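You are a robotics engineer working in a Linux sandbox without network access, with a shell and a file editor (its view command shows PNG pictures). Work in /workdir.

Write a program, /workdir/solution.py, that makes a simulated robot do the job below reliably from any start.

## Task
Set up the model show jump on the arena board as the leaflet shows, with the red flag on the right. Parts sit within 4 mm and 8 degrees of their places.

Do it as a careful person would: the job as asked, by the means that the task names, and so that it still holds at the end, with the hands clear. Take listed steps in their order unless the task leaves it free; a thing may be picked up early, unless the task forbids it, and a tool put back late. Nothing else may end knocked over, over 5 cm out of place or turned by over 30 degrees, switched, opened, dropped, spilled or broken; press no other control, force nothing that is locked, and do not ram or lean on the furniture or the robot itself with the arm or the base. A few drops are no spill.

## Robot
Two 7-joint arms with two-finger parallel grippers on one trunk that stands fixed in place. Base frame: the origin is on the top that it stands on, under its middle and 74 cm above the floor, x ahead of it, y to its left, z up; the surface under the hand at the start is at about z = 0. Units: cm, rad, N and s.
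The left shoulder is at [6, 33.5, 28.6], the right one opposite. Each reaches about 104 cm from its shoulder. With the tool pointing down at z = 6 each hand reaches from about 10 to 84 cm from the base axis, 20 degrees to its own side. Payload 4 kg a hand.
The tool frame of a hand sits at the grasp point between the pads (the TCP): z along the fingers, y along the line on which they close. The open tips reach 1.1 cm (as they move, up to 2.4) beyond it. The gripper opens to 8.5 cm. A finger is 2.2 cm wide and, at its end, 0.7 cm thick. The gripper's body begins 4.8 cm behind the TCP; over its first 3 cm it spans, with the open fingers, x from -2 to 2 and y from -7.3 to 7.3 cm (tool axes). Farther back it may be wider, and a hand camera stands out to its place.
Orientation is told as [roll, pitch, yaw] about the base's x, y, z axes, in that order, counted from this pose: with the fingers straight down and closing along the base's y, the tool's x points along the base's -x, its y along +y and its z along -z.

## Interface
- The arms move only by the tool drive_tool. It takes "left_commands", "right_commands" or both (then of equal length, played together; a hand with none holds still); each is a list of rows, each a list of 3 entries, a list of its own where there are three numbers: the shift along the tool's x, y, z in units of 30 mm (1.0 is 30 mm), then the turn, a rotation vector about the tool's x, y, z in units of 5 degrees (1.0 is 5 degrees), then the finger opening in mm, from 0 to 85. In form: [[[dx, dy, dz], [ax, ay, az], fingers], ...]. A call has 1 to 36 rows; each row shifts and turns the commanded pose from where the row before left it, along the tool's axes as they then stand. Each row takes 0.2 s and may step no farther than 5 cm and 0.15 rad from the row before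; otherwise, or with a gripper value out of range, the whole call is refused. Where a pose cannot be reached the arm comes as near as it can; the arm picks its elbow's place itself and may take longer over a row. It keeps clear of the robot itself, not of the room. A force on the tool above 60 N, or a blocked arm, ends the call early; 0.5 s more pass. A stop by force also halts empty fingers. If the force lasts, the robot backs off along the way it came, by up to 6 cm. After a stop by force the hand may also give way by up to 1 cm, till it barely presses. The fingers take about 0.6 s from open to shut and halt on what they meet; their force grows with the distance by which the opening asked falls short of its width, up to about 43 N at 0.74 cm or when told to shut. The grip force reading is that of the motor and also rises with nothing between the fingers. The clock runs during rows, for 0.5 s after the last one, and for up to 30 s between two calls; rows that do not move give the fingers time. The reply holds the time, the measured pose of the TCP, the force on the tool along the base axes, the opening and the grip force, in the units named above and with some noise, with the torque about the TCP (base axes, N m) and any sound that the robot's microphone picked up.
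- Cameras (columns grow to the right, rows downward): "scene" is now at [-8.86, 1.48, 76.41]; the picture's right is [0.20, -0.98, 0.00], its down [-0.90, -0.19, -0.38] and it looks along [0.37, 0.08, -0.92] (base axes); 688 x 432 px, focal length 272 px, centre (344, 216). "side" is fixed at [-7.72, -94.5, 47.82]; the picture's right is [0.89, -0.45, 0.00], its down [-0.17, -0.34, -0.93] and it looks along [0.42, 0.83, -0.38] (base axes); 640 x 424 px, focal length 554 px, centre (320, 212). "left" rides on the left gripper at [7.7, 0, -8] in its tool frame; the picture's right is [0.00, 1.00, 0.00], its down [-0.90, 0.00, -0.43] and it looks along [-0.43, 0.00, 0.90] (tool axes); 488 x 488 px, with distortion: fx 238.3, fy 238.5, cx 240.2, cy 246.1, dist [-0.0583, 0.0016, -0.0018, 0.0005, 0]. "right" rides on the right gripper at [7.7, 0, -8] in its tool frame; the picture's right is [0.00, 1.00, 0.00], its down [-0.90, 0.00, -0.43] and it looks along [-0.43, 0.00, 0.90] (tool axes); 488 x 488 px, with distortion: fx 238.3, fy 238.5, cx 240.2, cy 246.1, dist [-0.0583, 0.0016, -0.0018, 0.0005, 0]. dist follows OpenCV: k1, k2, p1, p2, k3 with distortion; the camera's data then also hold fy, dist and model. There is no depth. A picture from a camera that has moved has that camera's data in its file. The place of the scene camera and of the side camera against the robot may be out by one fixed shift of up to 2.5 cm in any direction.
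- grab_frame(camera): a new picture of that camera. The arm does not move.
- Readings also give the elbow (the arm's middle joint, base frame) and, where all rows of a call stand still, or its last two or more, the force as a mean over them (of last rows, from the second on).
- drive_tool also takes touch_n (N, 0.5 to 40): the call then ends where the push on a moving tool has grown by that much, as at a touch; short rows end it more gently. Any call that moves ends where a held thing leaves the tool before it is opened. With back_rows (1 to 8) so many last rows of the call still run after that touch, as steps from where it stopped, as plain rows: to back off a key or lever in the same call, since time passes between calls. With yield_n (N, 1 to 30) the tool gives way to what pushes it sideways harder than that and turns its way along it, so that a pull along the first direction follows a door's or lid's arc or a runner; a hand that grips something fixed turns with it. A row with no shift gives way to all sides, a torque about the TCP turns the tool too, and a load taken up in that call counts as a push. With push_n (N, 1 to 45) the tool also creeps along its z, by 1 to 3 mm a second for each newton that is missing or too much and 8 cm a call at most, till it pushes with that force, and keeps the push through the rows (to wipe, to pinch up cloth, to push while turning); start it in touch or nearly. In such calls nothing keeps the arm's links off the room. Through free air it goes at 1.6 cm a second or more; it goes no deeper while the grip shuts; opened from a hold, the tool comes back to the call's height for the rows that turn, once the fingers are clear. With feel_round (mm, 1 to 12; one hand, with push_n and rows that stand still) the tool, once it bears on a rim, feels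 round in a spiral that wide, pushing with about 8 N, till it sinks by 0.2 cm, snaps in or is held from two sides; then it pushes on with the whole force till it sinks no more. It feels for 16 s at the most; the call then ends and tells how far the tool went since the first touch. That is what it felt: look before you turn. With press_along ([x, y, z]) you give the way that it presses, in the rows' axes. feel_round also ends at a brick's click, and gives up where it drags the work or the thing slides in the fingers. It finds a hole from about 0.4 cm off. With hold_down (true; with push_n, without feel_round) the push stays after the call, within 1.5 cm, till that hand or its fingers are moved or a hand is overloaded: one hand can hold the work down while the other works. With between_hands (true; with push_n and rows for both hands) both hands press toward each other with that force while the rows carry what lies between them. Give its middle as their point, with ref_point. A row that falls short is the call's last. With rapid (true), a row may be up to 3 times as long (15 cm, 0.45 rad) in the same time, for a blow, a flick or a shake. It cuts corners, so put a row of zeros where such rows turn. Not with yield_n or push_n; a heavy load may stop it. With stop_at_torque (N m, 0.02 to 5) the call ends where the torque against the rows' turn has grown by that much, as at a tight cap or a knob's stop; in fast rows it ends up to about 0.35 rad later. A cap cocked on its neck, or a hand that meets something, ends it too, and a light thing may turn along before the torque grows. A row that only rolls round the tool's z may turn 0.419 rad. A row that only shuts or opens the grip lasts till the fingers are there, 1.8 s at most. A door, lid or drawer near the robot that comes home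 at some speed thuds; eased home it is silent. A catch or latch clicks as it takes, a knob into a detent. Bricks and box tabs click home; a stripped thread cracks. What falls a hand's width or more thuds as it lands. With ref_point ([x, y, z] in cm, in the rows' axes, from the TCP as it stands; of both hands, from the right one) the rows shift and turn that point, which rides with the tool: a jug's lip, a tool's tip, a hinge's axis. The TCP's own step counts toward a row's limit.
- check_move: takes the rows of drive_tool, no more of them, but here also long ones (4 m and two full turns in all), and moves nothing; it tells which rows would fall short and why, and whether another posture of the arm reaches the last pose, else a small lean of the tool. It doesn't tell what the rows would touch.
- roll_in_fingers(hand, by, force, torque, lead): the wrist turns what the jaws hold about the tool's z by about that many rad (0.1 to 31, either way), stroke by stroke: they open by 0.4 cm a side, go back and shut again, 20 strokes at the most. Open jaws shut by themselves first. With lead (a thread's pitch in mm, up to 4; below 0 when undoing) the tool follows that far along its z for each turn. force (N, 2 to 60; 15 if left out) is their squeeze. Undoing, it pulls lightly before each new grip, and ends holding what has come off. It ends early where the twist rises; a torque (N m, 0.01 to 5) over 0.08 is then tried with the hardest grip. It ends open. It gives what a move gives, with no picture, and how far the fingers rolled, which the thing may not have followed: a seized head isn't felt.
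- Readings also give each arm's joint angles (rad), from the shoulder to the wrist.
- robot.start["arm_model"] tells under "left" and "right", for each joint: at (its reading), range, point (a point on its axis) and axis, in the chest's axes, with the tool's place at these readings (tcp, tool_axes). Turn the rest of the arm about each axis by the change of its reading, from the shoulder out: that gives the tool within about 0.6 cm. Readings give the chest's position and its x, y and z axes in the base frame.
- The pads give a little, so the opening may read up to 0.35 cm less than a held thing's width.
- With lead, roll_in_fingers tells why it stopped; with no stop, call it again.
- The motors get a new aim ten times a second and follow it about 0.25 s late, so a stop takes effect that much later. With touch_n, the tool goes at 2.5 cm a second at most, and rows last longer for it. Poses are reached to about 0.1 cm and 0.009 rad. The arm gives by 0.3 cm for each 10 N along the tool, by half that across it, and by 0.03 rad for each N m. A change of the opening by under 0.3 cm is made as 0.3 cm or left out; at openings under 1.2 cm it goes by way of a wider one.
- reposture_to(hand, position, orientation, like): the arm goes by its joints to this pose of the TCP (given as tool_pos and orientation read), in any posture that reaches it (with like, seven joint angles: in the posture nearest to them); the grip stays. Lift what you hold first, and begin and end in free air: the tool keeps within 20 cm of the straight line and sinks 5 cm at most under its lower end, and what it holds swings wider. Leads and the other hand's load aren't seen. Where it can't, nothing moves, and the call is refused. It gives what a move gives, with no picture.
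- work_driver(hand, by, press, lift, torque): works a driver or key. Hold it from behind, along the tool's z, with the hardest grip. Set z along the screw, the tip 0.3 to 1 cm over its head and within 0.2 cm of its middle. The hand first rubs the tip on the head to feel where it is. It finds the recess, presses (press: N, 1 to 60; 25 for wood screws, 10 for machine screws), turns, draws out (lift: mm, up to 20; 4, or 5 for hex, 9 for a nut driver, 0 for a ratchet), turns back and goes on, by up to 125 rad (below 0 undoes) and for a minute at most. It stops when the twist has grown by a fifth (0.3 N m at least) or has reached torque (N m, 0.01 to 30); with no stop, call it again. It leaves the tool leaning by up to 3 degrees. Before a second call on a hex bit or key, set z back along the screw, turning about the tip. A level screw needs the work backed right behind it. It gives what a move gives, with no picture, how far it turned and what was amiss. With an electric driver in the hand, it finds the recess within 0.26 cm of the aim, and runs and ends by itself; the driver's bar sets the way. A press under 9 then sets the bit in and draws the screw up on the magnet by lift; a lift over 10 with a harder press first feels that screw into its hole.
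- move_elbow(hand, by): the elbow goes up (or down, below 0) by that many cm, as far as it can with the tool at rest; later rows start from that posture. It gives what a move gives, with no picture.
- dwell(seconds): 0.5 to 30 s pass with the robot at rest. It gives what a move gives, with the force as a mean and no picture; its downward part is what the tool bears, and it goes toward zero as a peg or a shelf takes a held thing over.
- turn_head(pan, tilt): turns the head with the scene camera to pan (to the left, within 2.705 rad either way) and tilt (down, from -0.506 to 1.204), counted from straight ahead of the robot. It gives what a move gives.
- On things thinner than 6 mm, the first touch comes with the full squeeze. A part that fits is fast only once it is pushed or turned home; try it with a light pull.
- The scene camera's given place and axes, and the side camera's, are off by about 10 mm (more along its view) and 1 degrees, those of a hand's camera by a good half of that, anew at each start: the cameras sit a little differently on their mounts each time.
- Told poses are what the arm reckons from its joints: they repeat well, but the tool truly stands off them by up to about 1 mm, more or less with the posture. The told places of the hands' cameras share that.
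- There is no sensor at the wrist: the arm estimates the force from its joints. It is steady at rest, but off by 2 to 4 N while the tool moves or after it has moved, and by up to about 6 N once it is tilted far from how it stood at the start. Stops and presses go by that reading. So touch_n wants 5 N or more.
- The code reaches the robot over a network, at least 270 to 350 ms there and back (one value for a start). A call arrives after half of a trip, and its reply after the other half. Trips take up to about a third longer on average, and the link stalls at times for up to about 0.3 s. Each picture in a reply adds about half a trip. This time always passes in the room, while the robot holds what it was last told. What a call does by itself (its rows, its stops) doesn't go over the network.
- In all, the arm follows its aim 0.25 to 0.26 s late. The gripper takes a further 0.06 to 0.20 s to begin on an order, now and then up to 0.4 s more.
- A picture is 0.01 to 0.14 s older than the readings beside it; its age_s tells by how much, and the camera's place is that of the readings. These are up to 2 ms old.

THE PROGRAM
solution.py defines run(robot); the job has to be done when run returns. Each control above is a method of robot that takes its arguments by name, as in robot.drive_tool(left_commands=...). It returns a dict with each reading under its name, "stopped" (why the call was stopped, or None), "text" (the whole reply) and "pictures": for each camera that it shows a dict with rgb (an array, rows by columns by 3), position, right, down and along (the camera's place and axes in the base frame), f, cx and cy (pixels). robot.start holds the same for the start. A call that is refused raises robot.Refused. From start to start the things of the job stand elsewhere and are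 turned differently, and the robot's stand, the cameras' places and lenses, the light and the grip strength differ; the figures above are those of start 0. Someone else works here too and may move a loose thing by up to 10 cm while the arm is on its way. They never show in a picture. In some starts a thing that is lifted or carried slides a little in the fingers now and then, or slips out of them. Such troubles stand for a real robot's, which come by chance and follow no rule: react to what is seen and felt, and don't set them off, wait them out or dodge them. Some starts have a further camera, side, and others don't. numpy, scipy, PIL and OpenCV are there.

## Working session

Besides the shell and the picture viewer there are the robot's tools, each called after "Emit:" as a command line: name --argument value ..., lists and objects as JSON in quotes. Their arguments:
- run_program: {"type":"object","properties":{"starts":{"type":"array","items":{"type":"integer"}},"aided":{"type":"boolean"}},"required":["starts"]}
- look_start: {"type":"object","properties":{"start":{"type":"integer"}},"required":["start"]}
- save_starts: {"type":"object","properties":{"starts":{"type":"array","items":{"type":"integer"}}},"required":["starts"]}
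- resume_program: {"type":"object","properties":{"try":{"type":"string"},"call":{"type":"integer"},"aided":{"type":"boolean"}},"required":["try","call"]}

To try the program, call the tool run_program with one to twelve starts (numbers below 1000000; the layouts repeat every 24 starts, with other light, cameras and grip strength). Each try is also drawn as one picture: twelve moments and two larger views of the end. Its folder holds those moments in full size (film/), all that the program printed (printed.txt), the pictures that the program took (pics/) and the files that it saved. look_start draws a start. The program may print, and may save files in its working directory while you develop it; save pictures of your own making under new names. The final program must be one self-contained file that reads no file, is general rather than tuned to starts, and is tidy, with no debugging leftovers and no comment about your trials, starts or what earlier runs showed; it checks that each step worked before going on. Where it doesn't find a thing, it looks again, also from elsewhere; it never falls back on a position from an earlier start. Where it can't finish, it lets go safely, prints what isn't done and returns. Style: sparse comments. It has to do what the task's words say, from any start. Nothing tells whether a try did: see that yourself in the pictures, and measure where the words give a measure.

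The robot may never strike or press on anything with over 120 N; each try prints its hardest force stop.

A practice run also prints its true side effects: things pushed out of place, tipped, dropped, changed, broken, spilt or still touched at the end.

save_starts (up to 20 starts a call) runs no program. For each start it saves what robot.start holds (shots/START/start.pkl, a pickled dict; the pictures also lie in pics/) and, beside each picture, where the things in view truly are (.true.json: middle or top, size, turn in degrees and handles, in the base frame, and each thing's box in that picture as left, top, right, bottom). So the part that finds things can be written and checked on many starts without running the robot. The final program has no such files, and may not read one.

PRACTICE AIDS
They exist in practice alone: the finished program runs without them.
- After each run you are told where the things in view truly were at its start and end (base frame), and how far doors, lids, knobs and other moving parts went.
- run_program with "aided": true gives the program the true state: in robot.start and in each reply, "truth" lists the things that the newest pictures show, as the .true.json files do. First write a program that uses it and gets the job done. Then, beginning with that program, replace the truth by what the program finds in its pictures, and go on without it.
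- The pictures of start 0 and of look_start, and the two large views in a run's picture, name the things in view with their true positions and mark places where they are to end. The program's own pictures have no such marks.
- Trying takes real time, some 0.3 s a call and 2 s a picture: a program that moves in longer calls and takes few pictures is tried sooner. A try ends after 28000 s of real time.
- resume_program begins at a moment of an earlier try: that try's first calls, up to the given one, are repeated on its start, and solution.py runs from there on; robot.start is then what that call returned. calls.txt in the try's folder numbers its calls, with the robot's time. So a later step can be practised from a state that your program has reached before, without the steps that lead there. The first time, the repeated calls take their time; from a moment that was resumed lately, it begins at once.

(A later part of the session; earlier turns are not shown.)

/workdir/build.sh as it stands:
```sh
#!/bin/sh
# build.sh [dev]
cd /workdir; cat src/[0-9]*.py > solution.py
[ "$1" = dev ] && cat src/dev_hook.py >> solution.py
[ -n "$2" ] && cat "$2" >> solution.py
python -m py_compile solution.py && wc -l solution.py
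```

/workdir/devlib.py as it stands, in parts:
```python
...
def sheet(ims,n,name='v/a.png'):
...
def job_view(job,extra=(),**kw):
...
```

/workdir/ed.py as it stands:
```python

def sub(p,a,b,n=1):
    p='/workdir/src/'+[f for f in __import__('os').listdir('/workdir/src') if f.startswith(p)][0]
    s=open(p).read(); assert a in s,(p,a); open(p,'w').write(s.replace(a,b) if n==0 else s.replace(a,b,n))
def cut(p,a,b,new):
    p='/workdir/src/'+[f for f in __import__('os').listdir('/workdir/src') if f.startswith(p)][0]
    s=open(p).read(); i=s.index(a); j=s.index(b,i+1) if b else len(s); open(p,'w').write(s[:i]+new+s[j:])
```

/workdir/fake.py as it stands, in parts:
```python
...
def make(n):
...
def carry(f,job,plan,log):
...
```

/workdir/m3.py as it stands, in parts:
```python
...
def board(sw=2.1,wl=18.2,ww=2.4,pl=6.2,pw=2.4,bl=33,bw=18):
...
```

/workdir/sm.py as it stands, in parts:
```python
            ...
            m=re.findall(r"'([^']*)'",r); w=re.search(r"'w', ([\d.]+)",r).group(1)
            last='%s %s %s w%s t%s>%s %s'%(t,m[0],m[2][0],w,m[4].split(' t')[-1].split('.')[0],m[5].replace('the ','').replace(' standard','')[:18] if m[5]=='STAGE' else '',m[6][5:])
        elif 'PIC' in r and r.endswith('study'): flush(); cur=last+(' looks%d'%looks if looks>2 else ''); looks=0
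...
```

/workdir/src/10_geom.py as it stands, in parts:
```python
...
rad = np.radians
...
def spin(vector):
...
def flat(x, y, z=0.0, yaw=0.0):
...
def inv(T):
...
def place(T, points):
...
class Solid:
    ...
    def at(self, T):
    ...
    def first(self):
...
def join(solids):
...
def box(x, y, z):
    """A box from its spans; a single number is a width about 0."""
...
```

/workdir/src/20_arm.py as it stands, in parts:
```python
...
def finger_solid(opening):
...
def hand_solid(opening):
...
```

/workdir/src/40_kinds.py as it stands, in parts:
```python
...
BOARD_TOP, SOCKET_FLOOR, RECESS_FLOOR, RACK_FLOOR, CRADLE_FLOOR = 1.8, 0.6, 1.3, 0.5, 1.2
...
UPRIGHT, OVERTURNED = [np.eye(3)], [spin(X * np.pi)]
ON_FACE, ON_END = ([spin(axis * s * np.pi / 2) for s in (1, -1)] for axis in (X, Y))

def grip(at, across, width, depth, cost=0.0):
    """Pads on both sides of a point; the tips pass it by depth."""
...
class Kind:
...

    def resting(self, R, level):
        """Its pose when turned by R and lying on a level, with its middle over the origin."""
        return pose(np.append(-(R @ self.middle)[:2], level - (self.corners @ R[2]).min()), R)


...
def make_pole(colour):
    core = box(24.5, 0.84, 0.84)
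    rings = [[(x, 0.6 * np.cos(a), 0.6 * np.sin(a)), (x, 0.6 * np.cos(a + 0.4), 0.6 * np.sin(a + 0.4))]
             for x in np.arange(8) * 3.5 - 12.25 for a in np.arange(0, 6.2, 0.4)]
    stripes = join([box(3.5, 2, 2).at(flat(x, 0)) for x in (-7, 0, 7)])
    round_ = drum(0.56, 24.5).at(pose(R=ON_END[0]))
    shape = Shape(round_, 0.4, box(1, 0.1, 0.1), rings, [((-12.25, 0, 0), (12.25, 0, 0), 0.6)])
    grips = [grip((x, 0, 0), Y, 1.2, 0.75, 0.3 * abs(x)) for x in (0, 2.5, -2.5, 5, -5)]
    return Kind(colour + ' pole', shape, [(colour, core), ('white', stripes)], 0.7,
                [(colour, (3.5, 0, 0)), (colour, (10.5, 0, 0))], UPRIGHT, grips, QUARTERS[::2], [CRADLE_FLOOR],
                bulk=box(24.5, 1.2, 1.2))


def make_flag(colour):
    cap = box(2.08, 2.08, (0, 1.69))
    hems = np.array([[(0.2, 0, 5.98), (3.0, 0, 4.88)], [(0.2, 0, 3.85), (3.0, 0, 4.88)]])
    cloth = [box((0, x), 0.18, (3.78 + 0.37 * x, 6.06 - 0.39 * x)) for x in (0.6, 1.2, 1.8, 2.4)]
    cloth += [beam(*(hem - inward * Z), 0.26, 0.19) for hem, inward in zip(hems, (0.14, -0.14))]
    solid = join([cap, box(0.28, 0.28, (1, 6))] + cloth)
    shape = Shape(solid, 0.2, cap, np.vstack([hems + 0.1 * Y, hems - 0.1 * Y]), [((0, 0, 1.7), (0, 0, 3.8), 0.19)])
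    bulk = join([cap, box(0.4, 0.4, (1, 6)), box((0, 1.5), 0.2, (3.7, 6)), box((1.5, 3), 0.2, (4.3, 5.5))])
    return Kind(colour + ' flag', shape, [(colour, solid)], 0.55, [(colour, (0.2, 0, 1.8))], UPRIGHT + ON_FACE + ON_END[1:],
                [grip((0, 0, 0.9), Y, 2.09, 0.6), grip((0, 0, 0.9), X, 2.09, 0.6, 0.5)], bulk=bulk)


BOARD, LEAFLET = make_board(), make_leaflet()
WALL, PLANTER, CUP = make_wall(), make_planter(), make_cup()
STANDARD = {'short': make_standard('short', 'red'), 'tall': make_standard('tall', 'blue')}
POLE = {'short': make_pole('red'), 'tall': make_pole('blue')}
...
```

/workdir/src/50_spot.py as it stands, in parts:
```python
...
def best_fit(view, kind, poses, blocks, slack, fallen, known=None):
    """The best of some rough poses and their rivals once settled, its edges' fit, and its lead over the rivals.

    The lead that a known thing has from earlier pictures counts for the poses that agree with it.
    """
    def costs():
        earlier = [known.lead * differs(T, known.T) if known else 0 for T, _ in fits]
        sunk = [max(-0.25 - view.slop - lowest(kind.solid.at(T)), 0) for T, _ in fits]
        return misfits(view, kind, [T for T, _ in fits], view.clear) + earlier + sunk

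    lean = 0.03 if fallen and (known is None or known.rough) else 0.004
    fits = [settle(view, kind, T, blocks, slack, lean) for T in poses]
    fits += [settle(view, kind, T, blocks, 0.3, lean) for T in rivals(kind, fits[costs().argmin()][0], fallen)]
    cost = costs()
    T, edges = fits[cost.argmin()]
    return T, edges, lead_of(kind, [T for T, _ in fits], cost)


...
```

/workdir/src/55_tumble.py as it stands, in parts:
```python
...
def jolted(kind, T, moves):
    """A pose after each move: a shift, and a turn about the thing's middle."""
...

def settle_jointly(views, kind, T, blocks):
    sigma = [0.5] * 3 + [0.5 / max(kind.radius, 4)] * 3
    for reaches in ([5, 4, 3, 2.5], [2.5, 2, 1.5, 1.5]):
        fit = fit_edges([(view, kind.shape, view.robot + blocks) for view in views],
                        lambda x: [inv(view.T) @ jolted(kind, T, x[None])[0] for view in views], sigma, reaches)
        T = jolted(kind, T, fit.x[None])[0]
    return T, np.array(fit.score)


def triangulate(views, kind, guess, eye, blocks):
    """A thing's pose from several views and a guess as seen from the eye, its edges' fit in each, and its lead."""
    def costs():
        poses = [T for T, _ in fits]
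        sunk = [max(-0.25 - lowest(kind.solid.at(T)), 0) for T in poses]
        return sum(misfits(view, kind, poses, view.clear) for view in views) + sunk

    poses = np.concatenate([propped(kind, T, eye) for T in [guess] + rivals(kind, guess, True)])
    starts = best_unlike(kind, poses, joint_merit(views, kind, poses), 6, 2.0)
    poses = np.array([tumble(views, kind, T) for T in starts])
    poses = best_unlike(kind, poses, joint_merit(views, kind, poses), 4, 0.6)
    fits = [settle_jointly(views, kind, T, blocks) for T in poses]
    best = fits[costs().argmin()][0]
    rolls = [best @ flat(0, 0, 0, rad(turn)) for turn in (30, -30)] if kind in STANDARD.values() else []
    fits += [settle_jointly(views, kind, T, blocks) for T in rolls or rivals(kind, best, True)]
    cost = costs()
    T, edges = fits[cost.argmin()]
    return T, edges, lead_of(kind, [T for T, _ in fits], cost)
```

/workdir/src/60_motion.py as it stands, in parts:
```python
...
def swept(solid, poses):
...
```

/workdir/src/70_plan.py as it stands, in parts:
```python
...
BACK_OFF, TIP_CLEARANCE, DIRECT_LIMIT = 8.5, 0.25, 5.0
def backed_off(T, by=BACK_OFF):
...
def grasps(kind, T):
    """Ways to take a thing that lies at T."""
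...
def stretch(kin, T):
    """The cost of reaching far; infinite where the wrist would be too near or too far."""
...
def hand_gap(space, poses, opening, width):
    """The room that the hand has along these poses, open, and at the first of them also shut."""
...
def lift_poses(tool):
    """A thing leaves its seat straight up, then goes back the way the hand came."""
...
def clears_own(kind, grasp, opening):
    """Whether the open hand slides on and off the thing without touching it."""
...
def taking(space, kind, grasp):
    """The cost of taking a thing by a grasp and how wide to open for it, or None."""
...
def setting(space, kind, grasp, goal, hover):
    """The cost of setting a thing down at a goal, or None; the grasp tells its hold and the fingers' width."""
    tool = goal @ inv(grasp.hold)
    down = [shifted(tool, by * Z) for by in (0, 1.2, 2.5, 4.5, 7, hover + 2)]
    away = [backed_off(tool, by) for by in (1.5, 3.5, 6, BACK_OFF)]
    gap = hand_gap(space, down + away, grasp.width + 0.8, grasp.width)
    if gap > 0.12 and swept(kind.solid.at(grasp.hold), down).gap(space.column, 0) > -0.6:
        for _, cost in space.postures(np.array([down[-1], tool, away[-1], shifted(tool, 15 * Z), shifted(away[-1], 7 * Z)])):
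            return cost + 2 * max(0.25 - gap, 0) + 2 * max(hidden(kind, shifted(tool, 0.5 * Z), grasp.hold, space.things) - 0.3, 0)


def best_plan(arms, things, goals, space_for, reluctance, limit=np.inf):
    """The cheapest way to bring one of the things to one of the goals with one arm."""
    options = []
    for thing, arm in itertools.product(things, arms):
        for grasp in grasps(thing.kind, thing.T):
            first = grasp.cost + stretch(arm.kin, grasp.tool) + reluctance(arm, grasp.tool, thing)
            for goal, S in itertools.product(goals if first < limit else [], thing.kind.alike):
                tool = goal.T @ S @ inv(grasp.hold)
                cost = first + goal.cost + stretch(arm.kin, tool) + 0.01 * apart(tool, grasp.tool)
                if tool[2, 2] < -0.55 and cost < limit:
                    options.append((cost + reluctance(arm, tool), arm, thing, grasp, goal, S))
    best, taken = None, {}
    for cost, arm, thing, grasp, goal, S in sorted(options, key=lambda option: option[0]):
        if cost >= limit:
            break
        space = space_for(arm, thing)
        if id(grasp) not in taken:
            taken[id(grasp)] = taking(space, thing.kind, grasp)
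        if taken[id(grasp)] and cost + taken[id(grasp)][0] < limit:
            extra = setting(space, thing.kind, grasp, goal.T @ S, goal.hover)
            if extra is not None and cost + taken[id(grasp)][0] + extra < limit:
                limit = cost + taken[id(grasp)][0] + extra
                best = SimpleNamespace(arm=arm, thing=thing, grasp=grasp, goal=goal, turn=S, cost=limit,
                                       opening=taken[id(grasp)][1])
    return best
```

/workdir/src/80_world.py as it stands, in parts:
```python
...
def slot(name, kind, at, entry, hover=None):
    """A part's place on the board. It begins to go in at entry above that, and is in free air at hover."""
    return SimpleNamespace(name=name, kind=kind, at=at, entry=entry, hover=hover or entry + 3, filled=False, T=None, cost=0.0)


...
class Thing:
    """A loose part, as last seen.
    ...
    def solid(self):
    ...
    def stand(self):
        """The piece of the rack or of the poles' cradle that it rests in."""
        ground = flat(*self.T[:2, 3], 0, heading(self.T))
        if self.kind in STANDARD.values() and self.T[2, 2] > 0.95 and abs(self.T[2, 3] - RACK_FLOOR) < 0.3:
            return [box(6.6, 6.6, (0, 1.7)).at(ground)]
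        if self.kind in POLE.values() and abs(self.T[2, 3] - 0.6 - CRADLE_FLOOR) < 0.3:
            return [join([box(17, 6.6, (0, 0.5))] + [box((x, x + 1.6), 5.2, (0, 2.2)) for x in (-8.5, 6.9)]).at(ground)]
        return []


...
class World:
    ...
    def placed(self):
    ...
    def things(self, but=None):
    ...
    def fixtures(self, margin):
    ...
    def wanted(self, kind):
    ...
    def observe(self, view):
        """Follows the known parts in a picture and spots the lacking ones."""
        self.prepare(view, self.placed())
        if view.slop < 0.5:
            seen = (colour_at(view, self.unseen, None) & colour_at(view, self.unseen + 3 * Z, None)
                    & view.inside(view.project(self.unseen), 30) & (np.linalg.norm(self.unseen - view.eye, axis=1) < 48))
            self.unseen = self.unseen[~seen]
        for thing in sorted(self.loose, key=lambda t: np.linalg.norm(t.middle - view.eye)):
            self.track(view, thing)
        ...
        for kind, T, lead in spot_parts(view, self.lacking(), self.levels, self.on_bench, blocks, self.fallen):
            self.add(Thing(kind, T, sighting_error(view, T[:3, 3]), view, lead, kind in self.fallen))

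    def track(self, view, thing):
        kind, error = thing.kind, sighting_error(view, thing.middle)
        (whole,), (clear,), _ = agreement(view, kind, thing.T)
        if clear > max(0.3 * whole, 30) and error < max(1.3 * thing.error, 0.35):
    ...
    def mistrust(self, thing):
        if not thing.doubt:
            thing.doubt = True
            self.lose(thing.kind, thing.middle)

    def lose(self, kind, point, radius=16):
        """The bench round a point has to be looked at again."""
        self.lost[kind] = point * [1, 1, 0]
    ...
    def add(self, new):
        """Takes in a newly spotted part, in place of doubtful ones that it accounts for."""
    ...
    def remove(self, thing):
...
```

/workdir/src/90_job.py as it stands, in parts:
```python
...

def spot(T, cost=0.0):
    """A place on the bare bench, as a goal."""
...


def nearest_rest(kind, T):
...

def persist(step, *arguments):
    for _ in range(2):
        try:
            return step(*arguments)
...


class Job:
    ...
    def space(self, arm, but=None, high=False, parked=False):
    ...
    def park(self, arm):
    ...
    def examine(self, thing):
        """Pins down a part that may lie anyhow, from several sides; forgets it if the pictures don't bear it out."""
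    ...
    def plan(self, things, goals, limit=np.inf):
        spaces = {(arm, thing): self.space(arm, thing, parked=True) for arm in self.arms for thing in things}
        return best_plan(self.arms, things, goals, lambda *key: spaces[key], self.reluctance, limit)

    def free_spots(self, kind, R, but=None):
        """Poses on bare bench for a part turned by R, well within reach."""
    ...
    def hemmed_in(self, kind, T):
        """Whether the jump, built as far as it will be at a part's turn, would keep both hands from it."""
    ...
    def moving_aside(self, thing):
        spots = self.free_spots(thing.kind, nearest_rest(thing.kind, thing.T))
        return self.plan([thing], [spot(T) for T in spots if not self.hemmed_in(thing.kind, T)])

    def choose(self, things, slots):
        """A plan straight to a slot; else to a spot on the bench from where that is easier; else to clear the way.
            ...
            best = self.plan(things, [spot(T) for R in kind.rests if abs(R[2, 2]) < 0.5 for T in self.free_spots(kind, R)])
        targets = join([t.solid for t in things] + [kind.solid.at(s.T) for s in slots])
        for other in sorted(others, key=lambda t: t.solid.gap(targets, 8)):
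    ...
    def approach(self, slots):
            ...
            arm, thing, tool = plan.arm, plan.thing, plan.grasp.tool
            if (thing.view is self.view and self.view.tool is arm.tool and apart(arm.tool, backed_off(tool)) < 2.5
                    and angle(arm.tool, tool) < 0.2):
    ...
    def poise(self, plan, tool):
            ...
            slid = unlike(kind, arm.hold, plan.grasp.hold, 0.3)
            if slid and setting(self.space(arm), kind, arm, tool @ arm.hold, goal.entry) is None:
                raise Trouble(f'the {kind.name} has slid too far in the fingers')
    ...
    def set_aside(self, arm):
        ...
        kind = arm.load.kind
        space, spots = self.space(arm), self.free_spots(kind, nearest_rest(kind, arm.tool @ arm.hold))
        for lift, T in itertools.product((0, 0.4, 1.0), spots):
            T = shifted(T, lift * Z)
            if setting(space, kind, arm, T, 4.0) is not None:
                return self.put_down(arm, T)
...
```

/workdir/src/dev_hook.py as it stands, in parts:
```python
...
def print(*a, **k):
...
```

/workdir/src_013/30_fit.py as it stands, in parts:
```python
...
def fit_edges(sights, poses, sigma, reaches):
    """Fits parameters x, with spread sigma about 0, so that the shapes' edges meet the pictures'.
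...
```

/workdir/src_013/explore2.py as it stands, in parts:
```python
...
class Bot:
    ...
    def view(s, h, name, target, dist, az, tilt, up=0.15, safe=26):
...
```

View /workdir/v/a.png

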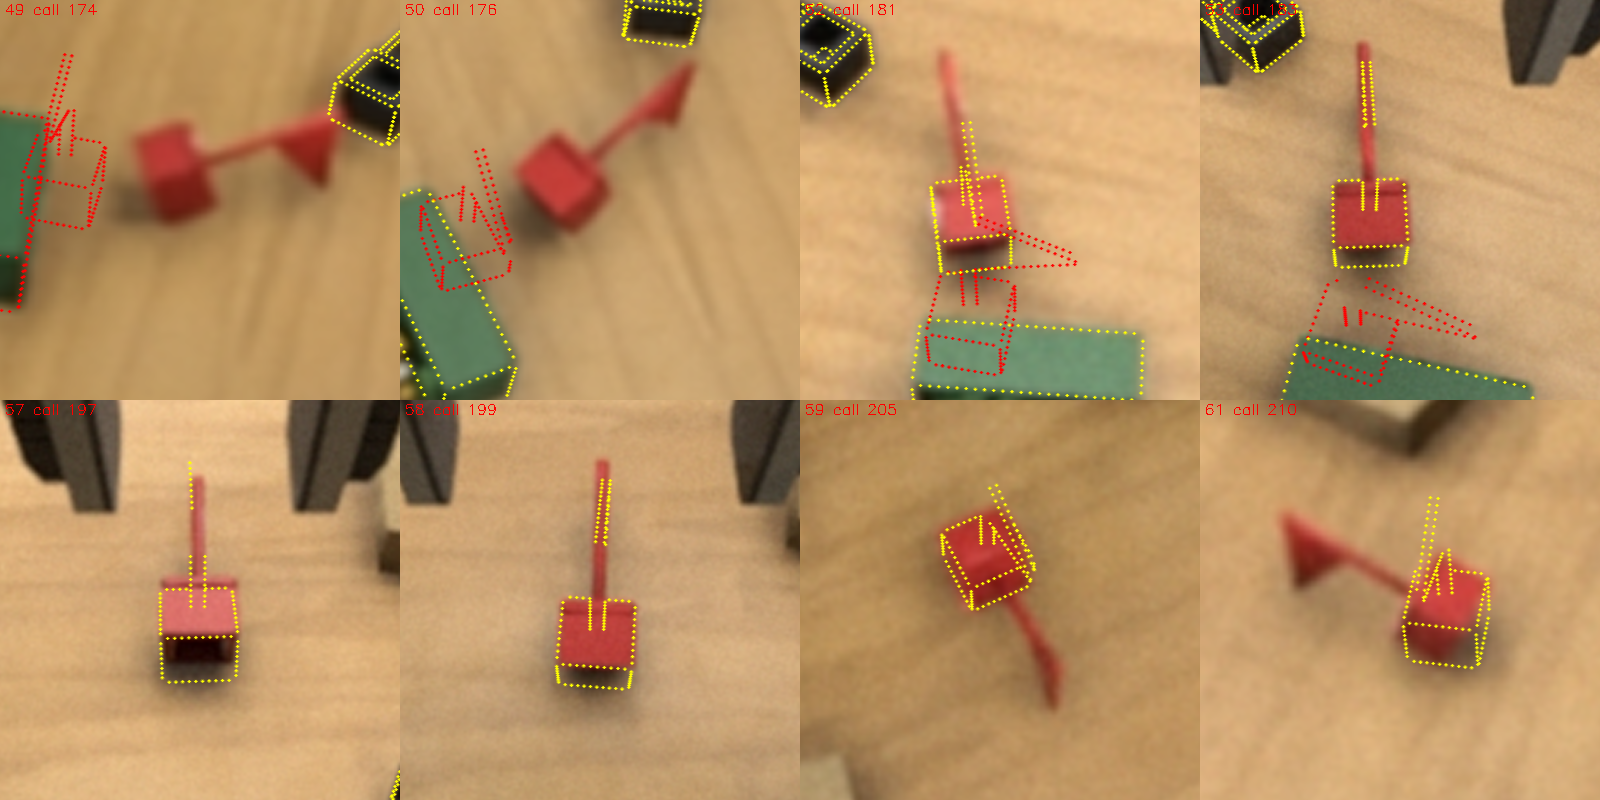

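```bash
cd /workdir && cp -r src src_014 && head -12 src/10_geom.py && for d in runs/014_start24 runs/014_start28 runs/018_start36 runs/018_start39 runs/018_start47; do echo $d $(grep -o "('[a-z ]*', '[^']*', [0-9.]*, 'DOUBT')" $d/log.txt | sort -u | cut -c1-40 | tr '\n' ' '); done
```

```text
"""Builds the model show jump on the arena board, in the leaflet's order. Units: cm, rad, N."""
import itertools
from contextlib import suppress
from types import SimpleNamespace

import cv2
import numpy as np
from scipy.optimize import least_squares
from scipy.spatial.transform import Rotation

X, Y, Z = np.eye(3)
DOWN = np.diag([-1.0, 1.0, -1.0])
runs/014_start24
runs/014_start28 ('short standard', '[42.24 57.68 0.5 ] ('short standard', '[42.56 57.81 0.49] ('tall standard', '[40.75 52.26 0.54] y ('tall standard', '[41.79 53.05 0.52] y
runs/018_start36
runs/018_start39 ('tall standard', '[60.81 39.87 0.52] y
runs/018_start47
```

```bash
cd /workdir && export OMP_NUM_THREADS=1 && python - <<'E'
from ed import *
sub('10',"from contextlib import suppress\n","from contextlib import suppress\nfrom functools import cache, partial\n")
# kinds
sub('40',"UPRIGHT + ON_FACE + ON_END[1:],\n                [grip(","UPRIGHT + ON_FACE + ON_END[1:] + ON_PENNANT,\n                [grip(")
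sub('40',"ON_FACE, ON_END = (","ON_PENNANT = [spin(Y * rad(68))]\nON_FACE, ON_END = (")
sub('40',"for x in (0, 2.5, -2.5, 5, -5)]","for x in (0, 2.5, -2.5, 5, -5, 8, -8, 11.3, -11.3)]")
sub('40',"""    def resting(self, R, level):""","""    def nearest_rest(self, T):
        return max((R @ S[:3, :3] for R in self.rests for S in self.alike), key=lambda R: R[2] @ T[2, :3])

    def resting(self, R, level):""")
cut('90',"def spot(T, cost","def persist",'''def spot(T, cost=0.0, onward=None):
    """A place on the bare bench, as a goal; onward() tells the cost of going on from there."""
    return SimpleNamespace(kind=None, T=T, hover=4.0, cost=cost, onward=onward)


''')
sub('90',"nearest_rest(thing.kind, thing.T)","thing.kind.nearest_rest(thing.T)")
sub('90',"nearest_rest(kind, arm.tool @ arm.hold)","kind.nearest_rest(arm.tool @ arm.hold)")
sub('80',"filled=False, T=None, cost=0.0)","filled=False,\n                           T=None, cost=0.0, onward=None)")
sub('80',"box(6.6, 6.6, (0, 1.7))","box(5.4, 5.4, (0, 1.7))")
cut('70',"        if taken[id(grasp)] and cost","    return best","""        if not taken[id(grasp)]:
            continue
        cost += taken[id(grasp)][0]
        cost += setting(space, thing.kind, grasp, goal.T @ S, goal.hover) if cost < limit else 0
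        cost += goal.onward() if cost < limit and goal.onward else 0
        if cost < limit:
            limit = cost
            best = SimpleNamespace(arm=arm, thing=thing, grasp=grasp, goal=goal, turn=S, cost=cost, opening=taken[id(grasp)][1])
""")
sub('70',"""The cost of setting a thing down at a goal, or None; the grasp tells its hold and the fingers' width.""","""The cost of setting a thing down at a goal; the grasp tells its hold and the fingers' width.""")
sub('70',"space.things) - 0.3, 0)\n","space.things) - 0.3, 0)\n    return np.inf\n")
sub('90',"goal.entry) is None:","goal.entry) == np.inf:")
sub('90',"T, 4.0) is not None:","T, 4.0) < np.inf:")
cut('90',"    def choose(self","        targets = join(",'''    def stagings(self, kind, rests, goals, limit):
        """Spots on the bench as stops on the way to the goals."""
        def onward(T):
            plan = self.plan([Thing(kind, T, 0)], goals, limit)
            return max(plan.cost, 0) if plan else np.inf

        return [spot(T, 1.5, cache(partial(onward, T))) for R in rests for T in self.free_spots(kind, R)]

    def choose(self, things, slots):
        """A plan straight to a slot; else by way of the bench, turning a fallen part up in steps; else to clear the way.

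        A part that couldn't be reached later is moved aside first.
        """
        for s in slots:
            s.T = self.world.board @ s.at
        kind, others = things[0].kind, [t for t in self.world.loose if t not in things and not t.doubt]
        best = next(filter(None, (self.moving_aside(t) for t in others if self.hemmed_in(t.kind, t.T))), None)
        best, goals = best or self.plan(things, slots, DIRECT_LIMIT), slots
        tipped = kind.rests[1:] if any(t.T[2, 2] < 0.9 for t in things) else []
        for rests, limit in ((UPRIGHT, DIRECT_LIMIT - 1), (tipped, np.inf), (tipped, np.inf)):
            if rests and not best:
                goals = goals + self.stagings(kind, rests, goals, limit)
                best = self.plan(things, goals)
''')
sub('90',"""            if (thing.view is self.view and self.view.tool is arm.tool""","""            if thing.rough:
                self.examine(thing)
                continue
            if (thing.view is self.view and self.view.tool is arm.tool""")
# world
sub('80',"""            thing.doubt = True
            self.lose(thing.kind, thing.middle)
""","""            thing.doubt = True
            self.lose(thing.kind, thing.middle)
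            if self.fallen:
                self.fallen.add(thing.kind)
""")
sub('80',"""view, lead, kind in self.fallen))
""","""view, lead, kind in self.fallen))
        for old in [t for t in self.loose if t.doubt]:
            if sum(t.kind is old.kind and not t.doubt and t.error < 0.35 for t in self.loose) >= self.wanted(old.kind):
                self.remove(old)
""")
# tumble
cut('55',"def settle_jointly","def triangulate",'''def rested(kind, T):
    """A pose tipped about the thing's middle onto its nearest rest; a pole is only rolled."""
    turn = Rotation.align_vectors([Z], [T[:3, :3] @ kind.nearest_rest(T)[2]])[0].as_rotvec()
    if kind in POLE.values():
        turn = -np.arctan2(T[2, 1], T[2, 2]) * T[:3, 0]
    return jolted(kind, T, np.append(np.zeros(3), turn)[None])[0]


def settle_jointly(views, kind, T, blocks, level=False):
    sigma = np.array([0.5] * 3 + [0.002 if level else 0.5 / max(kind.radius, 4)] * 2 + [0.5 / max(kind.radius, 4)])
    for reaches in ([5, 4, 3, 2.5], [2.5, 2, 1.5, 1.5]):
        fit = fit_edges([(view, kind.shape, view.robot + blocks) for view in views],
                        lambda x: [inv(view.T) @ jolted(kind, T, x[None])[0] for view in views], sigma, reaches)
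        T = jolted(kind, T, fit.x[None])[0]
    return rested(kind, T) if kind in POLE.values() else T, np.array(fit.score)


''')
sub('55',"""    cost = costs()
    T, edges = fits[cost.argmin()]""","""    fits.append(settle_jointly(views, kind, rested(kind, fits[costs().argmin()][0]), blocks, True))
    cost = costs()
    cost[-1] -= 0.15
    T, edges = fits[cost.argmin()]""")
E
./build.sh dev; cat t14.py; python -c "import scipy,sys;print(scipy.__version__,sys.version)"
```

```text
2354 solution.py
from snaplib import *
# triangulate the believed things of a kind from the given pictures
d=sys.argv[1]; d=int(d) if d.isdigit() else d; kind=KINDS[sys.argv[2]]; start,S=load_snaps(d); ims=[]
for group in sys.argv[3:]:
    idx=[int(a) for a in group.split(',')]; views=[]
    for i in idx:
        job,arm,v=restore(start,S[i]); w=job.world; w.prepare(v)
        blocks=join([BOARD.solid.at(w.board)]+w.placed()+[t.solid for t in w.loose if t.kind is not kind])
        v.clear&=~silhouette(v,join(w.placed()+[t.solid for t in w.loose if t.kind is not kind]).grown(0.25)); views.append(v)
    print('truth',[(t['centre'],t['yaw'],t['tilt']) for k,T,t in truth_of(S[idx[0]]) if k is kind])
    for k,T0,e,dd in S[idx[0]+1]['loose']:
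        if k!=kind.name: continue
        t=time.time(); T,edges,lead=triangulate(views,kind,T0,views[0].eye,blocks)
        print(group,place(T,kind.middle).round(1),'tilt %.0f'%np.degrees(np.arccos(T[2,2])),edges.round(2),'lead %.2f'%lead,[looks_right(v,kind,T,0.25,e) for v,e in zip(views,edges)],'%.1fs'%(time.time()-t))
        for v in views:
            c=place(T,kind.middle); ims.append(overlay(v,[(kind.shape,T,(0,255,255))],centre=v.project(c),half=(kind.radius+3)*v.f[0]/np.linalg.norm(c-v.eye),size=260))
sheet(ims[:24],6)
1.16.1 3.13.15 (main, Aug  5 2026, 12:25:43) [GCC 15.3.0]
```

```bash
cd /workdir && export OMP_NUM_THREADS=1 && cat > fdrop.py <<'E'
"""Planner test: one part lies somewhere in a random rest; how many moves till it is placed?"""
from fake import *
def scenario(n,seed,kindname=None):
    rng=np.random.default_rng(1000*n+seed); f,job=make(n); w=job.world; job.busy=job.arms[0]
    for a in job.arms: job.park(a)
    cand=[i for i,s in enumerate(w.slots) if kindname is None or kindname in s.kind.name]
    i=int(rng.choice(cand)); kind=w.slots[i].kind
    for s in w.slots[:i]:
        s.filled=True; ts=[t for t in w.loose if t.kind is s.kind]
        if ts: w.remove(ts[0])
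    ts=[t for t in w.loose if t.kind is kind]
    if not ts: return None
    for s in w.slots[i+1:]:
        if s.kind is kind and len(ts)>1: s.filled=True; w.remove(ts.pop())
    t=ts[0]; w.remove(t); a=t.T[:3,3]; b=(w.board@w.slots[i].at)[:3,3]
    for _ in range(500):
        p=a+(b-a)*rng.uniform(0.1,1)+rng.normal(0,6,3); R=kind.rests[rng.integers(len(kind.rests))]
        if kind in STANDARD.values(): R=kind.rests[1]
        if kind is WALL and rng.random()<0.6: R=kind.rests[1]
        on=(np.abs(place(inv(w.board),p)[:2])<[15.5,8]).all()
        T=flat(p[0],p[1],0,rng.uniform(0,6.3))@kind.resting(R,BOARD_TOP+0.02 if on else 0)
        if kind.solid.at(T).gap(w.things()+w.fixtures(0),1)>=0: break
    else: return None
    w.loose.append(Thing(kind,T,0.1)); return f,job,kind,T,on,w.slots[i]
def trial(n,seed,kindname=None):
    sc=scenario(n,seed,kindname)
    if not sc: return
    f,job,kind,T,on,goal=sc; w=job.world; log=[]; t0=time.time(); ok=False
    gap=kind.solid.at(T).gap(join(w.placed()+w.stands+[t.solid for t in w.loose[:-1]]+([] if on else [BOARD.solid.at(w.board)])),9)
    for it in range(8):
        slots=[s for s in w.slots if s.kind is kind and not s.filled]
        if not slots: ok=True; break
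        try:
            plan=job.choose([t for t in w.loose if t.kind is kind],slots)
            log.append('%s%s:%s%.0f(%.1f)'%('' if plan.thing.kind is kind else plan.thing.kind.name,'' if plan.goal.kind else '>S%.0f'%plan.goal.T[2,2],plan.arm.name[0],np.degrees(np.arccos(-plan.grasp.tool[2,2])),plan.cost))
            carry(f,job,plan,log)
        except Trouble as e:
            log.append('TROUBLE %s'%e); break
    print(n,seed,'ok  ' if ok else 'FAIL',kind.name,'up',T[2,:3].round(0)+0,'board' if on else 'bench',place(inv(w.board),T[:3,3])[:2].round(),'gap %.1f'%gap,'cpu %.0f'%(time.time()-t0),' '.join(log),flush=True)
if __name__=='__main__':
    seeds=range(int(sys.argv[1]),int(sys.argv[2])); kn=sys.argv[3] if len(sys.argv)>3 else None
    for seed in seeds:
        for n in range(24): trial(n,seed,kn)
E
(timeout 560 python fdrop.py 0 3 > v/d1.txt 2>&1 & timeout 560 python fdrop.py 3 6 > v/d2.txt 2>&1; wait); cat v/d1.txt v/d2.txt | grep -c "ok  "; cat v/d1.txt v/d2.txt | grep -v "ok  " | cut -c1-200; cat v/d1.txt v/d2.txt | grep "ok  " | grep "S.*S" | cut -c1-160 | head -20
```

```text
74
1 0 FAIL short standard up [0. 1. 0.] bench [-21.  -7.] gap 0.0 cpu 18 red pole>S1:l0(2.1) blue pole>S1:l0(2.1) cup>S1:l0(0.2) TROUBLE no way to take the short standard
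5 0 FAIL tall standard up [0. 1. 0.] board [5. 5.] gap 1.5 cpu 8 TROUBLE no way to take the tall standard
8 0 FAIL planter up [0. 0. 1.] board [ 8. -5.] gap 0.6 cpu 52 TROUBLE no way to take the planter
12 0 FAIL planter up [-1.  0.  0.] board [-4. -4.] gap 0.3 cpu 5 TROUBLE no way to take the planter
13 0 FAIL red flag up [ 0. -1.  0.] board [12.  1.] gap 0.1 cpu 5 TROUBLE no way to take the red flag
19 0 FAIL tall standard up [0. 1. 0.] bench [27. 17.] gap 3.4 cpu 15 red pole>S1:l12(2.9) blue pole>S1:l12(3.0) TROUBLE no way to take the tall standard
20 0 FAIL red pole up [0. 0. 1.] bench [18.  4.] gap 0.6 cpu 12 blue pole>S1:l0(2.1) white flag>S1:l0(0.2) TROUBLE no way to take the red pole
21 0 FAIL cup up [ 0. -1.  0.] board [-15.   2.] gap 1.0 cpu 6 TROUBLE no way to take the cup
0 1 FAIL cup up [ 0.  0. -1.] board [17. -3.] gap 1.4 cpu 22 >S0:r37(14.0) >S1:r53(7.0) TROUBLE no clear way for the right arm
17 1 FAIL planter up [-1.  0.  0.] board [ 5. -4.] gap 0.9 cpu 4 TROUBLE no way to take the planter
0 3 FAIL blue pole up [0. 0. 1.] bench [-12.  26.] gap 5.2 cpu 1 TROUBLE no way to take the blue pole
13 3 FAIL red pole up [0. 0. 1.] board [-4.  3.] gap 0.8 cpu 62 red flag>S1:r0(1.0) red flag>S1:r0(-0.6) blue pole>S1:r0(2.8) TROUBLE no way to take the red pole
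14 3 FAIL blue pole up [0. 0. 1.] bench [12. 20.] gap 6.9 cpu 1 TROUBLE no way to take the blue pole
23 3 FAIL tall standard up [0. 1. 0.] bench [-22.  16.] gap 7.4 cpu 7 TROUBLE no way to take the tall standard
8 4 FAIL tall standard up [0. 1. 0.] board [-23.  -1.] gap 0.2 cpu 23 blue pole>S1:l12(2.5) red pole>S1:l12(2.8) TROUBLE no way to take the tall standard
11 4 FAIL red flag up [-1.  0.  0.] bench [ 16. -17.] gap 2.2 cpu 5 TROUBLE no way to take the red flag
14 4 FAIL red flag up [0. 1. 0.] board [7. 5.] gap 2.1 cpu 3 TROUBLE no way to take the red flag
21 4 FAIL cup up [0. 1. 0.] board [-9. -7.] gap 0.1 cpu 6 TROUBLE no way to take the cup
15 0 ok   wall up [0. 1. 0.] bench [45.  3.] gap 9.0 cpu 71 red flag>S1:r37(3.3) >S0:l37(8.6) :r45(3.0)
12 1 ok   red flag up [0. 1. 0.] bench [29. 12.] gap 3.8 cpu 20 >S0:r0(10.5) >S1:r53(7.7) :r12(1.0)
15 3 ok   wall up [0. 1. 0.] board [11.  4.] gap 0.1 cpu 47 red flag>S1:r37(3.3) >S0:l37(11.1) :l45(3.1)
19 3 ok   planter up [0. 1. 0.] board [-6.  8.] gap 3.6 cpu 28 >S0:r0(8.0) >S1:r37(5.2) :r0(0.5)
0 4 ok   cup up [ 0. -1.  0.] board [-11.  -7.] gap 2.4 cpu 12 >S0:l12(10.9) >S1:l53(7.0) :l0(0.3)
2 4 ok   cup up [-1.  0.  0.] bench [  1. -16.] gap 5.2 cpu 30 >S0:r0(11.2) >S1:r53(8.7) :l12(1.7)
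6 4 ok   red flag up [0. 1. 0.] bench [25.  9.] gap 6.4 cpu 23 >S0:r0(10.0) >S1:l53(7.7) :r0(0.6)
19 4 ok   cup up [-1.  0.  0.] bench [-26.  10.] gap 7.9 cpu 23 >S0:l0(10.0) >S1:l53(6.9) :l0(0.3)
23 4 ok   cup up [0. 1. 0.] bench [ 19. -16.] gap 6.4 cpu 15 >S0:r0(9.9) >S1:r53(6.8) :r0(0.2)
```

```bash
cd /workdir && export OMP_NUM_THREADS=1 && cat > fwhy.py <<'E'
from fdrop import *
from collections import Counter
ims=[]
for a in sys.argv[1:]:
    n,seed,*kn=a.split(','); f,job,kind,T,on,goal=scenario(int(n),int(seed),kn[0] if kn else None); w=job.world; t=w.loose[-1]
    c=place(T,kind.middle); ims.append(job_view(job,k=9,c=tuple(c[:2]),size=400)); cv2.putText(ims[-1],a+' '+kind.name,(4,14),0,.5,(0,0,255)); cv2.circle(ims[-1],(200,200),5,(0,0,255),2)
    out=[]
    for arm in job.arms:
        sp=job.space(arm,t,parked=True); C=Counter(); ok=[]
        for g in grasps(t.kind,t.T):
            if stretch(arm.kin,g.tool)>9: C['reach']+=1; continue
            poses = [backed_off(g.tool, by) for by in (0, 1.5, 3.5, 6, BACK_OFF)]; o=g.width+0.8
            own=t.kind.solid.at(g.hold); H=swept(hand_solid(o),poses)
            if not clears_own(kind,g,o): C['own']+=1
            elif swept(own, lift_poses(g.tool)).gap(sp.column, 0) < -0.6: C['loadcol']+=1
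            elif H.gap(sp.column,0)<0: C['col']+=1
            elif swept(finger_solid(o),poses).gap(sp.things,1)<=0.15: C['fingers']+=1
            elif hand_gap(sp,poses,o,g.width)<=0.15: C['body']+=1
            elif hand_solid(o).at(poses[-1]).gap(sp.things, 1) < 1: C['top']+=1
            elif taking(sp,t.kind,g) is None: C['posture']+=1
            else: ok.append((round(np.degrees(np.arccos(-g.tool[2,2]))),g.width))
        out.append('%s %s %s'%(arm.name[0],dict(C),sorted(set(ok))[:4]))
    print(a,kind.name,*out)
sheet(ims,5)
E
python fwhy.py 1,0 5,0 8,0 12,0 13,0 19,0 20,0 21,0 17,1 0,3 13,3 14,3 23,3 8,4 11,4 14,4 21,4 | cut -c1-250; for d in runs/011_start1 runs/018_start26 runs/020_start3 runs/020_start5; do grep -B12 "left the tool" $d/log.txt | grep "take\|travel\|choose" | cut -c1-130; echo; done
```

```text
1,0 short standard l {'fingers': 63, 'reach': 66, 'col': 3} [] r {'reach': 132} []
5,0 tall standard l {'fingers': 123, 'own': 9} [] r {'fingers': 69, 'reach': 54, 'own': 9} []
8,0 planter l {'fingers': 46, 'reach': 16, 'col': 12} [(0, 2.2), (12, 2.2), (24, 2.2)] r {'fingers': 50, 'col': 12, 'reach': 12} [(0, 2.2), (12, 2.2), (24, 2.2)]
12,0 planter l {'fingers': 44} [] r {'fingers': 32, 'reach': 12} []
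13,0 red flag l {'reach': 36, 'fingers': 27, 'col': 3} [] r {'fingers': 39, 'reach': 24, 'col': 3} []
19,0 tall standard l {'reach': 90, 'fingers': 38, 'body': 4} [] r {'reach': 102, 'posture': 13, 'fingers': 8, 'col': 3, 'body': 6} []
20,0 red pole l {'reach': 300, 'fingers': 153, 'own': 17, 'col': 16} [] r {'reach': 486} []
21,0 cup l {'fingers': 32, 'reach': 18, 'body': 2} [] r {'fingers': 50, 'body': 2} []
17,1 planter l {'fingers': 44} [] r {'fingers': 32, 'reach': 12} []
0,3 blue pole l {'reach': 344, 'loadcol': 127, 'own': 15} [] r {'loadcol': 359, 'reach': 104, 'own': 23} []
13,3 red pole l {'fingers': 383, 'reach': 182, 'own': 29} [] r {'fingers': 542, 'own': 52} []
14,3 blue pole l {'reach': 374, 'loadcol': 106, 'own': 6} [] r {'loadcol': 235, 'reach': 234, 'own': 17} []
23,3 tall standard l {'col': 126, 'own': 6} [] r {'col': 84, 'reach': 48} []
8,4 tall standard l {'fingers': 74, 'body': 3, 'reach': 54} [(24, 1.4)] r {'fingers': 98, 'body': 3, 'reach': 30} [(24, 1.4)]
11,4 red flag l {'col': 48, 'reach': 18} [] r {'col': 66} []
14,4 red flag l {'reach': 30, 'fingers': 36} [] r {'fingers': 36, 'reach': 30} []
21,4 cup l {'fingers': 51, 'col': 11} [] r {'fingers': 51, 'col': 5, 'reach': 6} []
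210/450s choose ('tall standard', '[37.94 62.56  0.5 ] y98.1 t0.1', 'left', 'w', 1.4, '[37.93 62.55 16.11] y98.1 t0.0', 'the right
211/453s     drive l approach>travel 7 [37.94 62.43 24.63] y98.0 t0.3 err [ 0.02 -0.12  0.02] 0.40 w 5.05 F [-2.0, 0.8, 0.5] q [-0
212/453s choose ('tall standard', '[38.03 62.44  0.51] y98.7 t0.1', 'left', 'w', 1.4, '[38.05 62.44 16.12] y98.7 t0.1', 'the right
213/457s     drive l <module>>take 3 [38.1  62.48 24.66] y98.5 t0.4 err [0.03 0.03 0.04] 0.39 w 2.92 F [-2.6, 1.5, 0.7] q [-0.9  0
214/462s     drive l take>move 19 [38.08 62.45 16.06] y98.5 t0.3 err [ 0.03  0.01 -0.06] 0.35 w 2.92 F [-1.5, 0.5, 1.3] q [-0.9  0
215/464s     drive l take>set_fingers 3 [38.08 62.45 16.1 ] y99.0 t0.3 err [ 0.03  0.01 -0.02] 0.38 w 1.4 F [-1.7, 0.6, 1.6] q [-0
216/466s     drive l <module>>take 8 [38.07 62.4  22.17] y99.0 t0.3 err [ 0.01 -0.05  0.05] 0.38 w 1.4 F [-1.0, 1.8, -1.4] q [-0.9
217/471s     drive l fit_in>travel 31 [46.49 27.23 24.41] y-19.0 t0.5 err [ 9.11 18.12  4.02] 67.67 w 0.59 F [-0.3, 2.6, 0.3] q [-

85/257s choose ('planter', '[ 25.98 -30.51   0.01] y110.9 t0.0', 'right', 'w', 6.0, '[ 26.32 -30.38   3.01] y20.9 t12.0', 'the lef
86/262s     drive r approach>travel 19 [ 27.79 -29.67  11.28] y20.8 t12.0 err [-0.18  0.08 -0.04] 0.16 w 7.49 F [1.4, -0.1, 0.9] q
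87/262s choose ('planter', '[ 25.9  -30.4   -0.02] y112.1 t0.0', 'right', 'w', 6.0, '[ 26.23 -30.26   2.97] y22.1 t12.0', 'the lef
88/265s     drive r <module>>take 3 [ 27.77 -29.58  11.28] y21.9 t11.8 err [-0.1   0.02 -0.01] 0.28 w 7.49 F [0.7, -0.9, 1.1] q [0
89/269s     drive r take>move 19 [ 26.15 -30.2    2.86] y21.9 t11.8 err [-0.08  0.06 -0.11] 0.28 w 7.49 F [1.2, 0.1, 1.9] q [0.2 0
90/271s     drive r take>set_fingers 3 [ 26.15 -30.19   2.87] y21.9 t11.8 err [-0.06  0.05 -0.07] 0.19 w 5.98 F [1.7, 0.2, 2.3] q 
91/271s PIC 36 right <module>>take>study
92/274s     drive r <module>>take 8 [ 26.97 -29.93   8.85] y21.9 t11.8 err [ 0.01 -0.01  0.02] 0.14 w 5.98 F [1.8, -0.2, -1.8] q [
93/277s     drive r fit_in>travel 36 [ 30.74 -25.91  21.05] y46.2 t9.6 err [  8.48 -48.87   0.2 ] 176.50 w 5.0 F [1.8, -0.7, 0.6] 

691/2213s choose ('wall', '[ 43.7  -36.15   1.21] y-44.7 t87.2', 'right', 'w', 5.0, '[ 41.9  -37.97   2.53] y135.3 t2.8', 'STAGE',
692/2227s     drive r approach>travel 24 [ 41.58 -38.25  11.02] y135.3 t3.0 err [-0.02  0.02  0.  ] 0.18 w 6.53 F [1.6, 0.1, 0.7] 
693/2227s choose ('wall', '[ 43.69 -36.19   1.23] y-44.0 t87.2', 'right', 'w', 5.0, '[ 41.91 -38.03   2.53] y136.0 t2.8', 'STAGE',
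694/2236s     drive r <module>>take 3 [ 41.6  -38.34  11.01] y135.7 t3.0 err [-0.02 -0.01 -0.01] 0.30 w 6.53 F [1.7, 0.2, 1.1] q [
695/2240s     drive r take>move 19 [ 41.86 -37.97   2.44] y135.7 t3.0 err [-0.05  0.06 -0.09] 0.30 w 6.53 F [1.2, -0.2, 0.0] q [-0
696/2242s     drive r take>set_fingers 3 [ 41.9  -38.05   2.46] y136.2 t2.9 err [ 0.01 -0.04 -0.04] 0.27 w 5.05 F [0.6, -0.2, -0.1
697/2242s PIC 233 right <module>>take>study
698/2246s     drive r <module>>take 8 [ 41.75 -38.19   8.49] y136.1 t2.9 err [-0.01 -0.02  0.01] 0.14 w 5.05 F [0.8, -0.2, -0.3] q
699/2249s     drive r put_down>travel 22 [ 35.05 -27.92  12.02] y82.9 t7.7 err [ 1.03 -5.92  5.6 ] 38.42 w 4.21 F [0.7, 0.1, 0.5] 

153/424s choose ('planter', '[37.95 -7.51  1.06] y179.8 t89.5', 'left', 'w', 6.0, '[37.96 -5.17  2.45] y90.2 t37.0', 'STAGE', 'cos
154/432s     drive l approach>travel 11 [38.05 -0.06  9.22] y90.3 t37.1 err [ 0.01 -0.01 -0.02] 0.15 w 7.49 F [1.5, -1.1, 1.1] q [
155/432s choose ('planter', '[37.99 -7.57  1.01] y179.4 t89.6', 'left', 'w', 6.0, '[38.02 -5.23  2.45] y89.7 t37.0', 'STAGE', 'cos
156/438s     drive l <module>>take 3 [38.11 -0.15  9.22] y89.8 t37.1 err [-0.03 -0.03 -0.02] 0.10 w 7.49 F [1.6, -1.0, 0.3] q [ 0.
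157/443s     drive l take>move 19 [38.   -5.28  2.39] y89.7 t37.1 err [-0.02 -0.05 -0.06] 0.13 w 7.49 F [1.1, -1.4, 1.2] q [ 0.8  
158/444s     drive l take>set_fingers 3 [38.01 -5.24  2.39] y89.8 t37.1 err [-0.01  0.01 -0.04] 0.09 w 5.99 F [1.3, -1.2, 0.8] q [
159/444s PIC 45 left <module>>take>study
160/448s     drive l <module>>take 8 [38.1  -2.81  7.59] y89.8 t37.1 err [ 0.03  0.03 -0.02] 0.13 w 5.99 F [1.2, -1.4, -2.1] q [ 0
161/453s     drive l put_down>travel 31 [50.07 -9.   13.68] y-3.6 t48.3 err [-3.03  0.1   7.31] 34.04 w 5.0 F [-0.8, 0.5, 0.7] q [
505/1479s choose ('cup', '[  9.52 -14.61   1.65] y102.6 t1.4', 'left', 'w', 4.29, '[ 10.86 -13.23   2.52] y-168.9 t53.0', 'STAGE',
506/1490s     drive l approach>travel 20 [ 17.34 -11.64   7.57] y-169.0 t53.2 err [-0.12  0.   -0.07] 0.32 w 5.83 F [2.1, -1.4, 0.
507/1490s choose ('cup', '[  9.62 -14.57   1.6 ] y103.6 t1.4', 'left', 'w', 4.29, '[ 10.94 -13.15   2.52] y-167.9 t53.0', 'STAGE',
508/1496s     drive l <module>>take 3 [ 17.42 -11.41   7.6 ] y-168.0 t53.1 err [-0.09  0.05 -0.04] 0.19 w 5.83 F [2.6, -2.9, -1.4]
509/1501s     drive l take>move 19 [ 10.8  -13.16   2.44] y-167.9 t53.2 err [-0.14 -0.01 -0.08] 0.27 w 5.83 F [3.1, -2.2, -1.8] q 
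510/1503s     drive l take>set_fingers 3 [ 10.85 -13.17   2.45] y-168.0 t53.1 err [-0.05 -0.01 -0.05] 0.16 w 4.32 F [3.0, -2.2, -1
511/1503s PIC 168 left <module>>take>study
512/1507s     drive l <module>>take 8 [ 14.01 -12.36   6.93] y-168.0 t53.1 err [0.03 0.   0.04] 0.11 w 4.32 F [2.1, -2.8, -2.7] q 
513/1513s     drive l put_down>travel 31 [15.08  4.9  16.22] y-45.0 t35.8 err [-0.14  0.03  9.58] 0.17 w 3.53 F [-0.4, -1.5, 1.1] 
```

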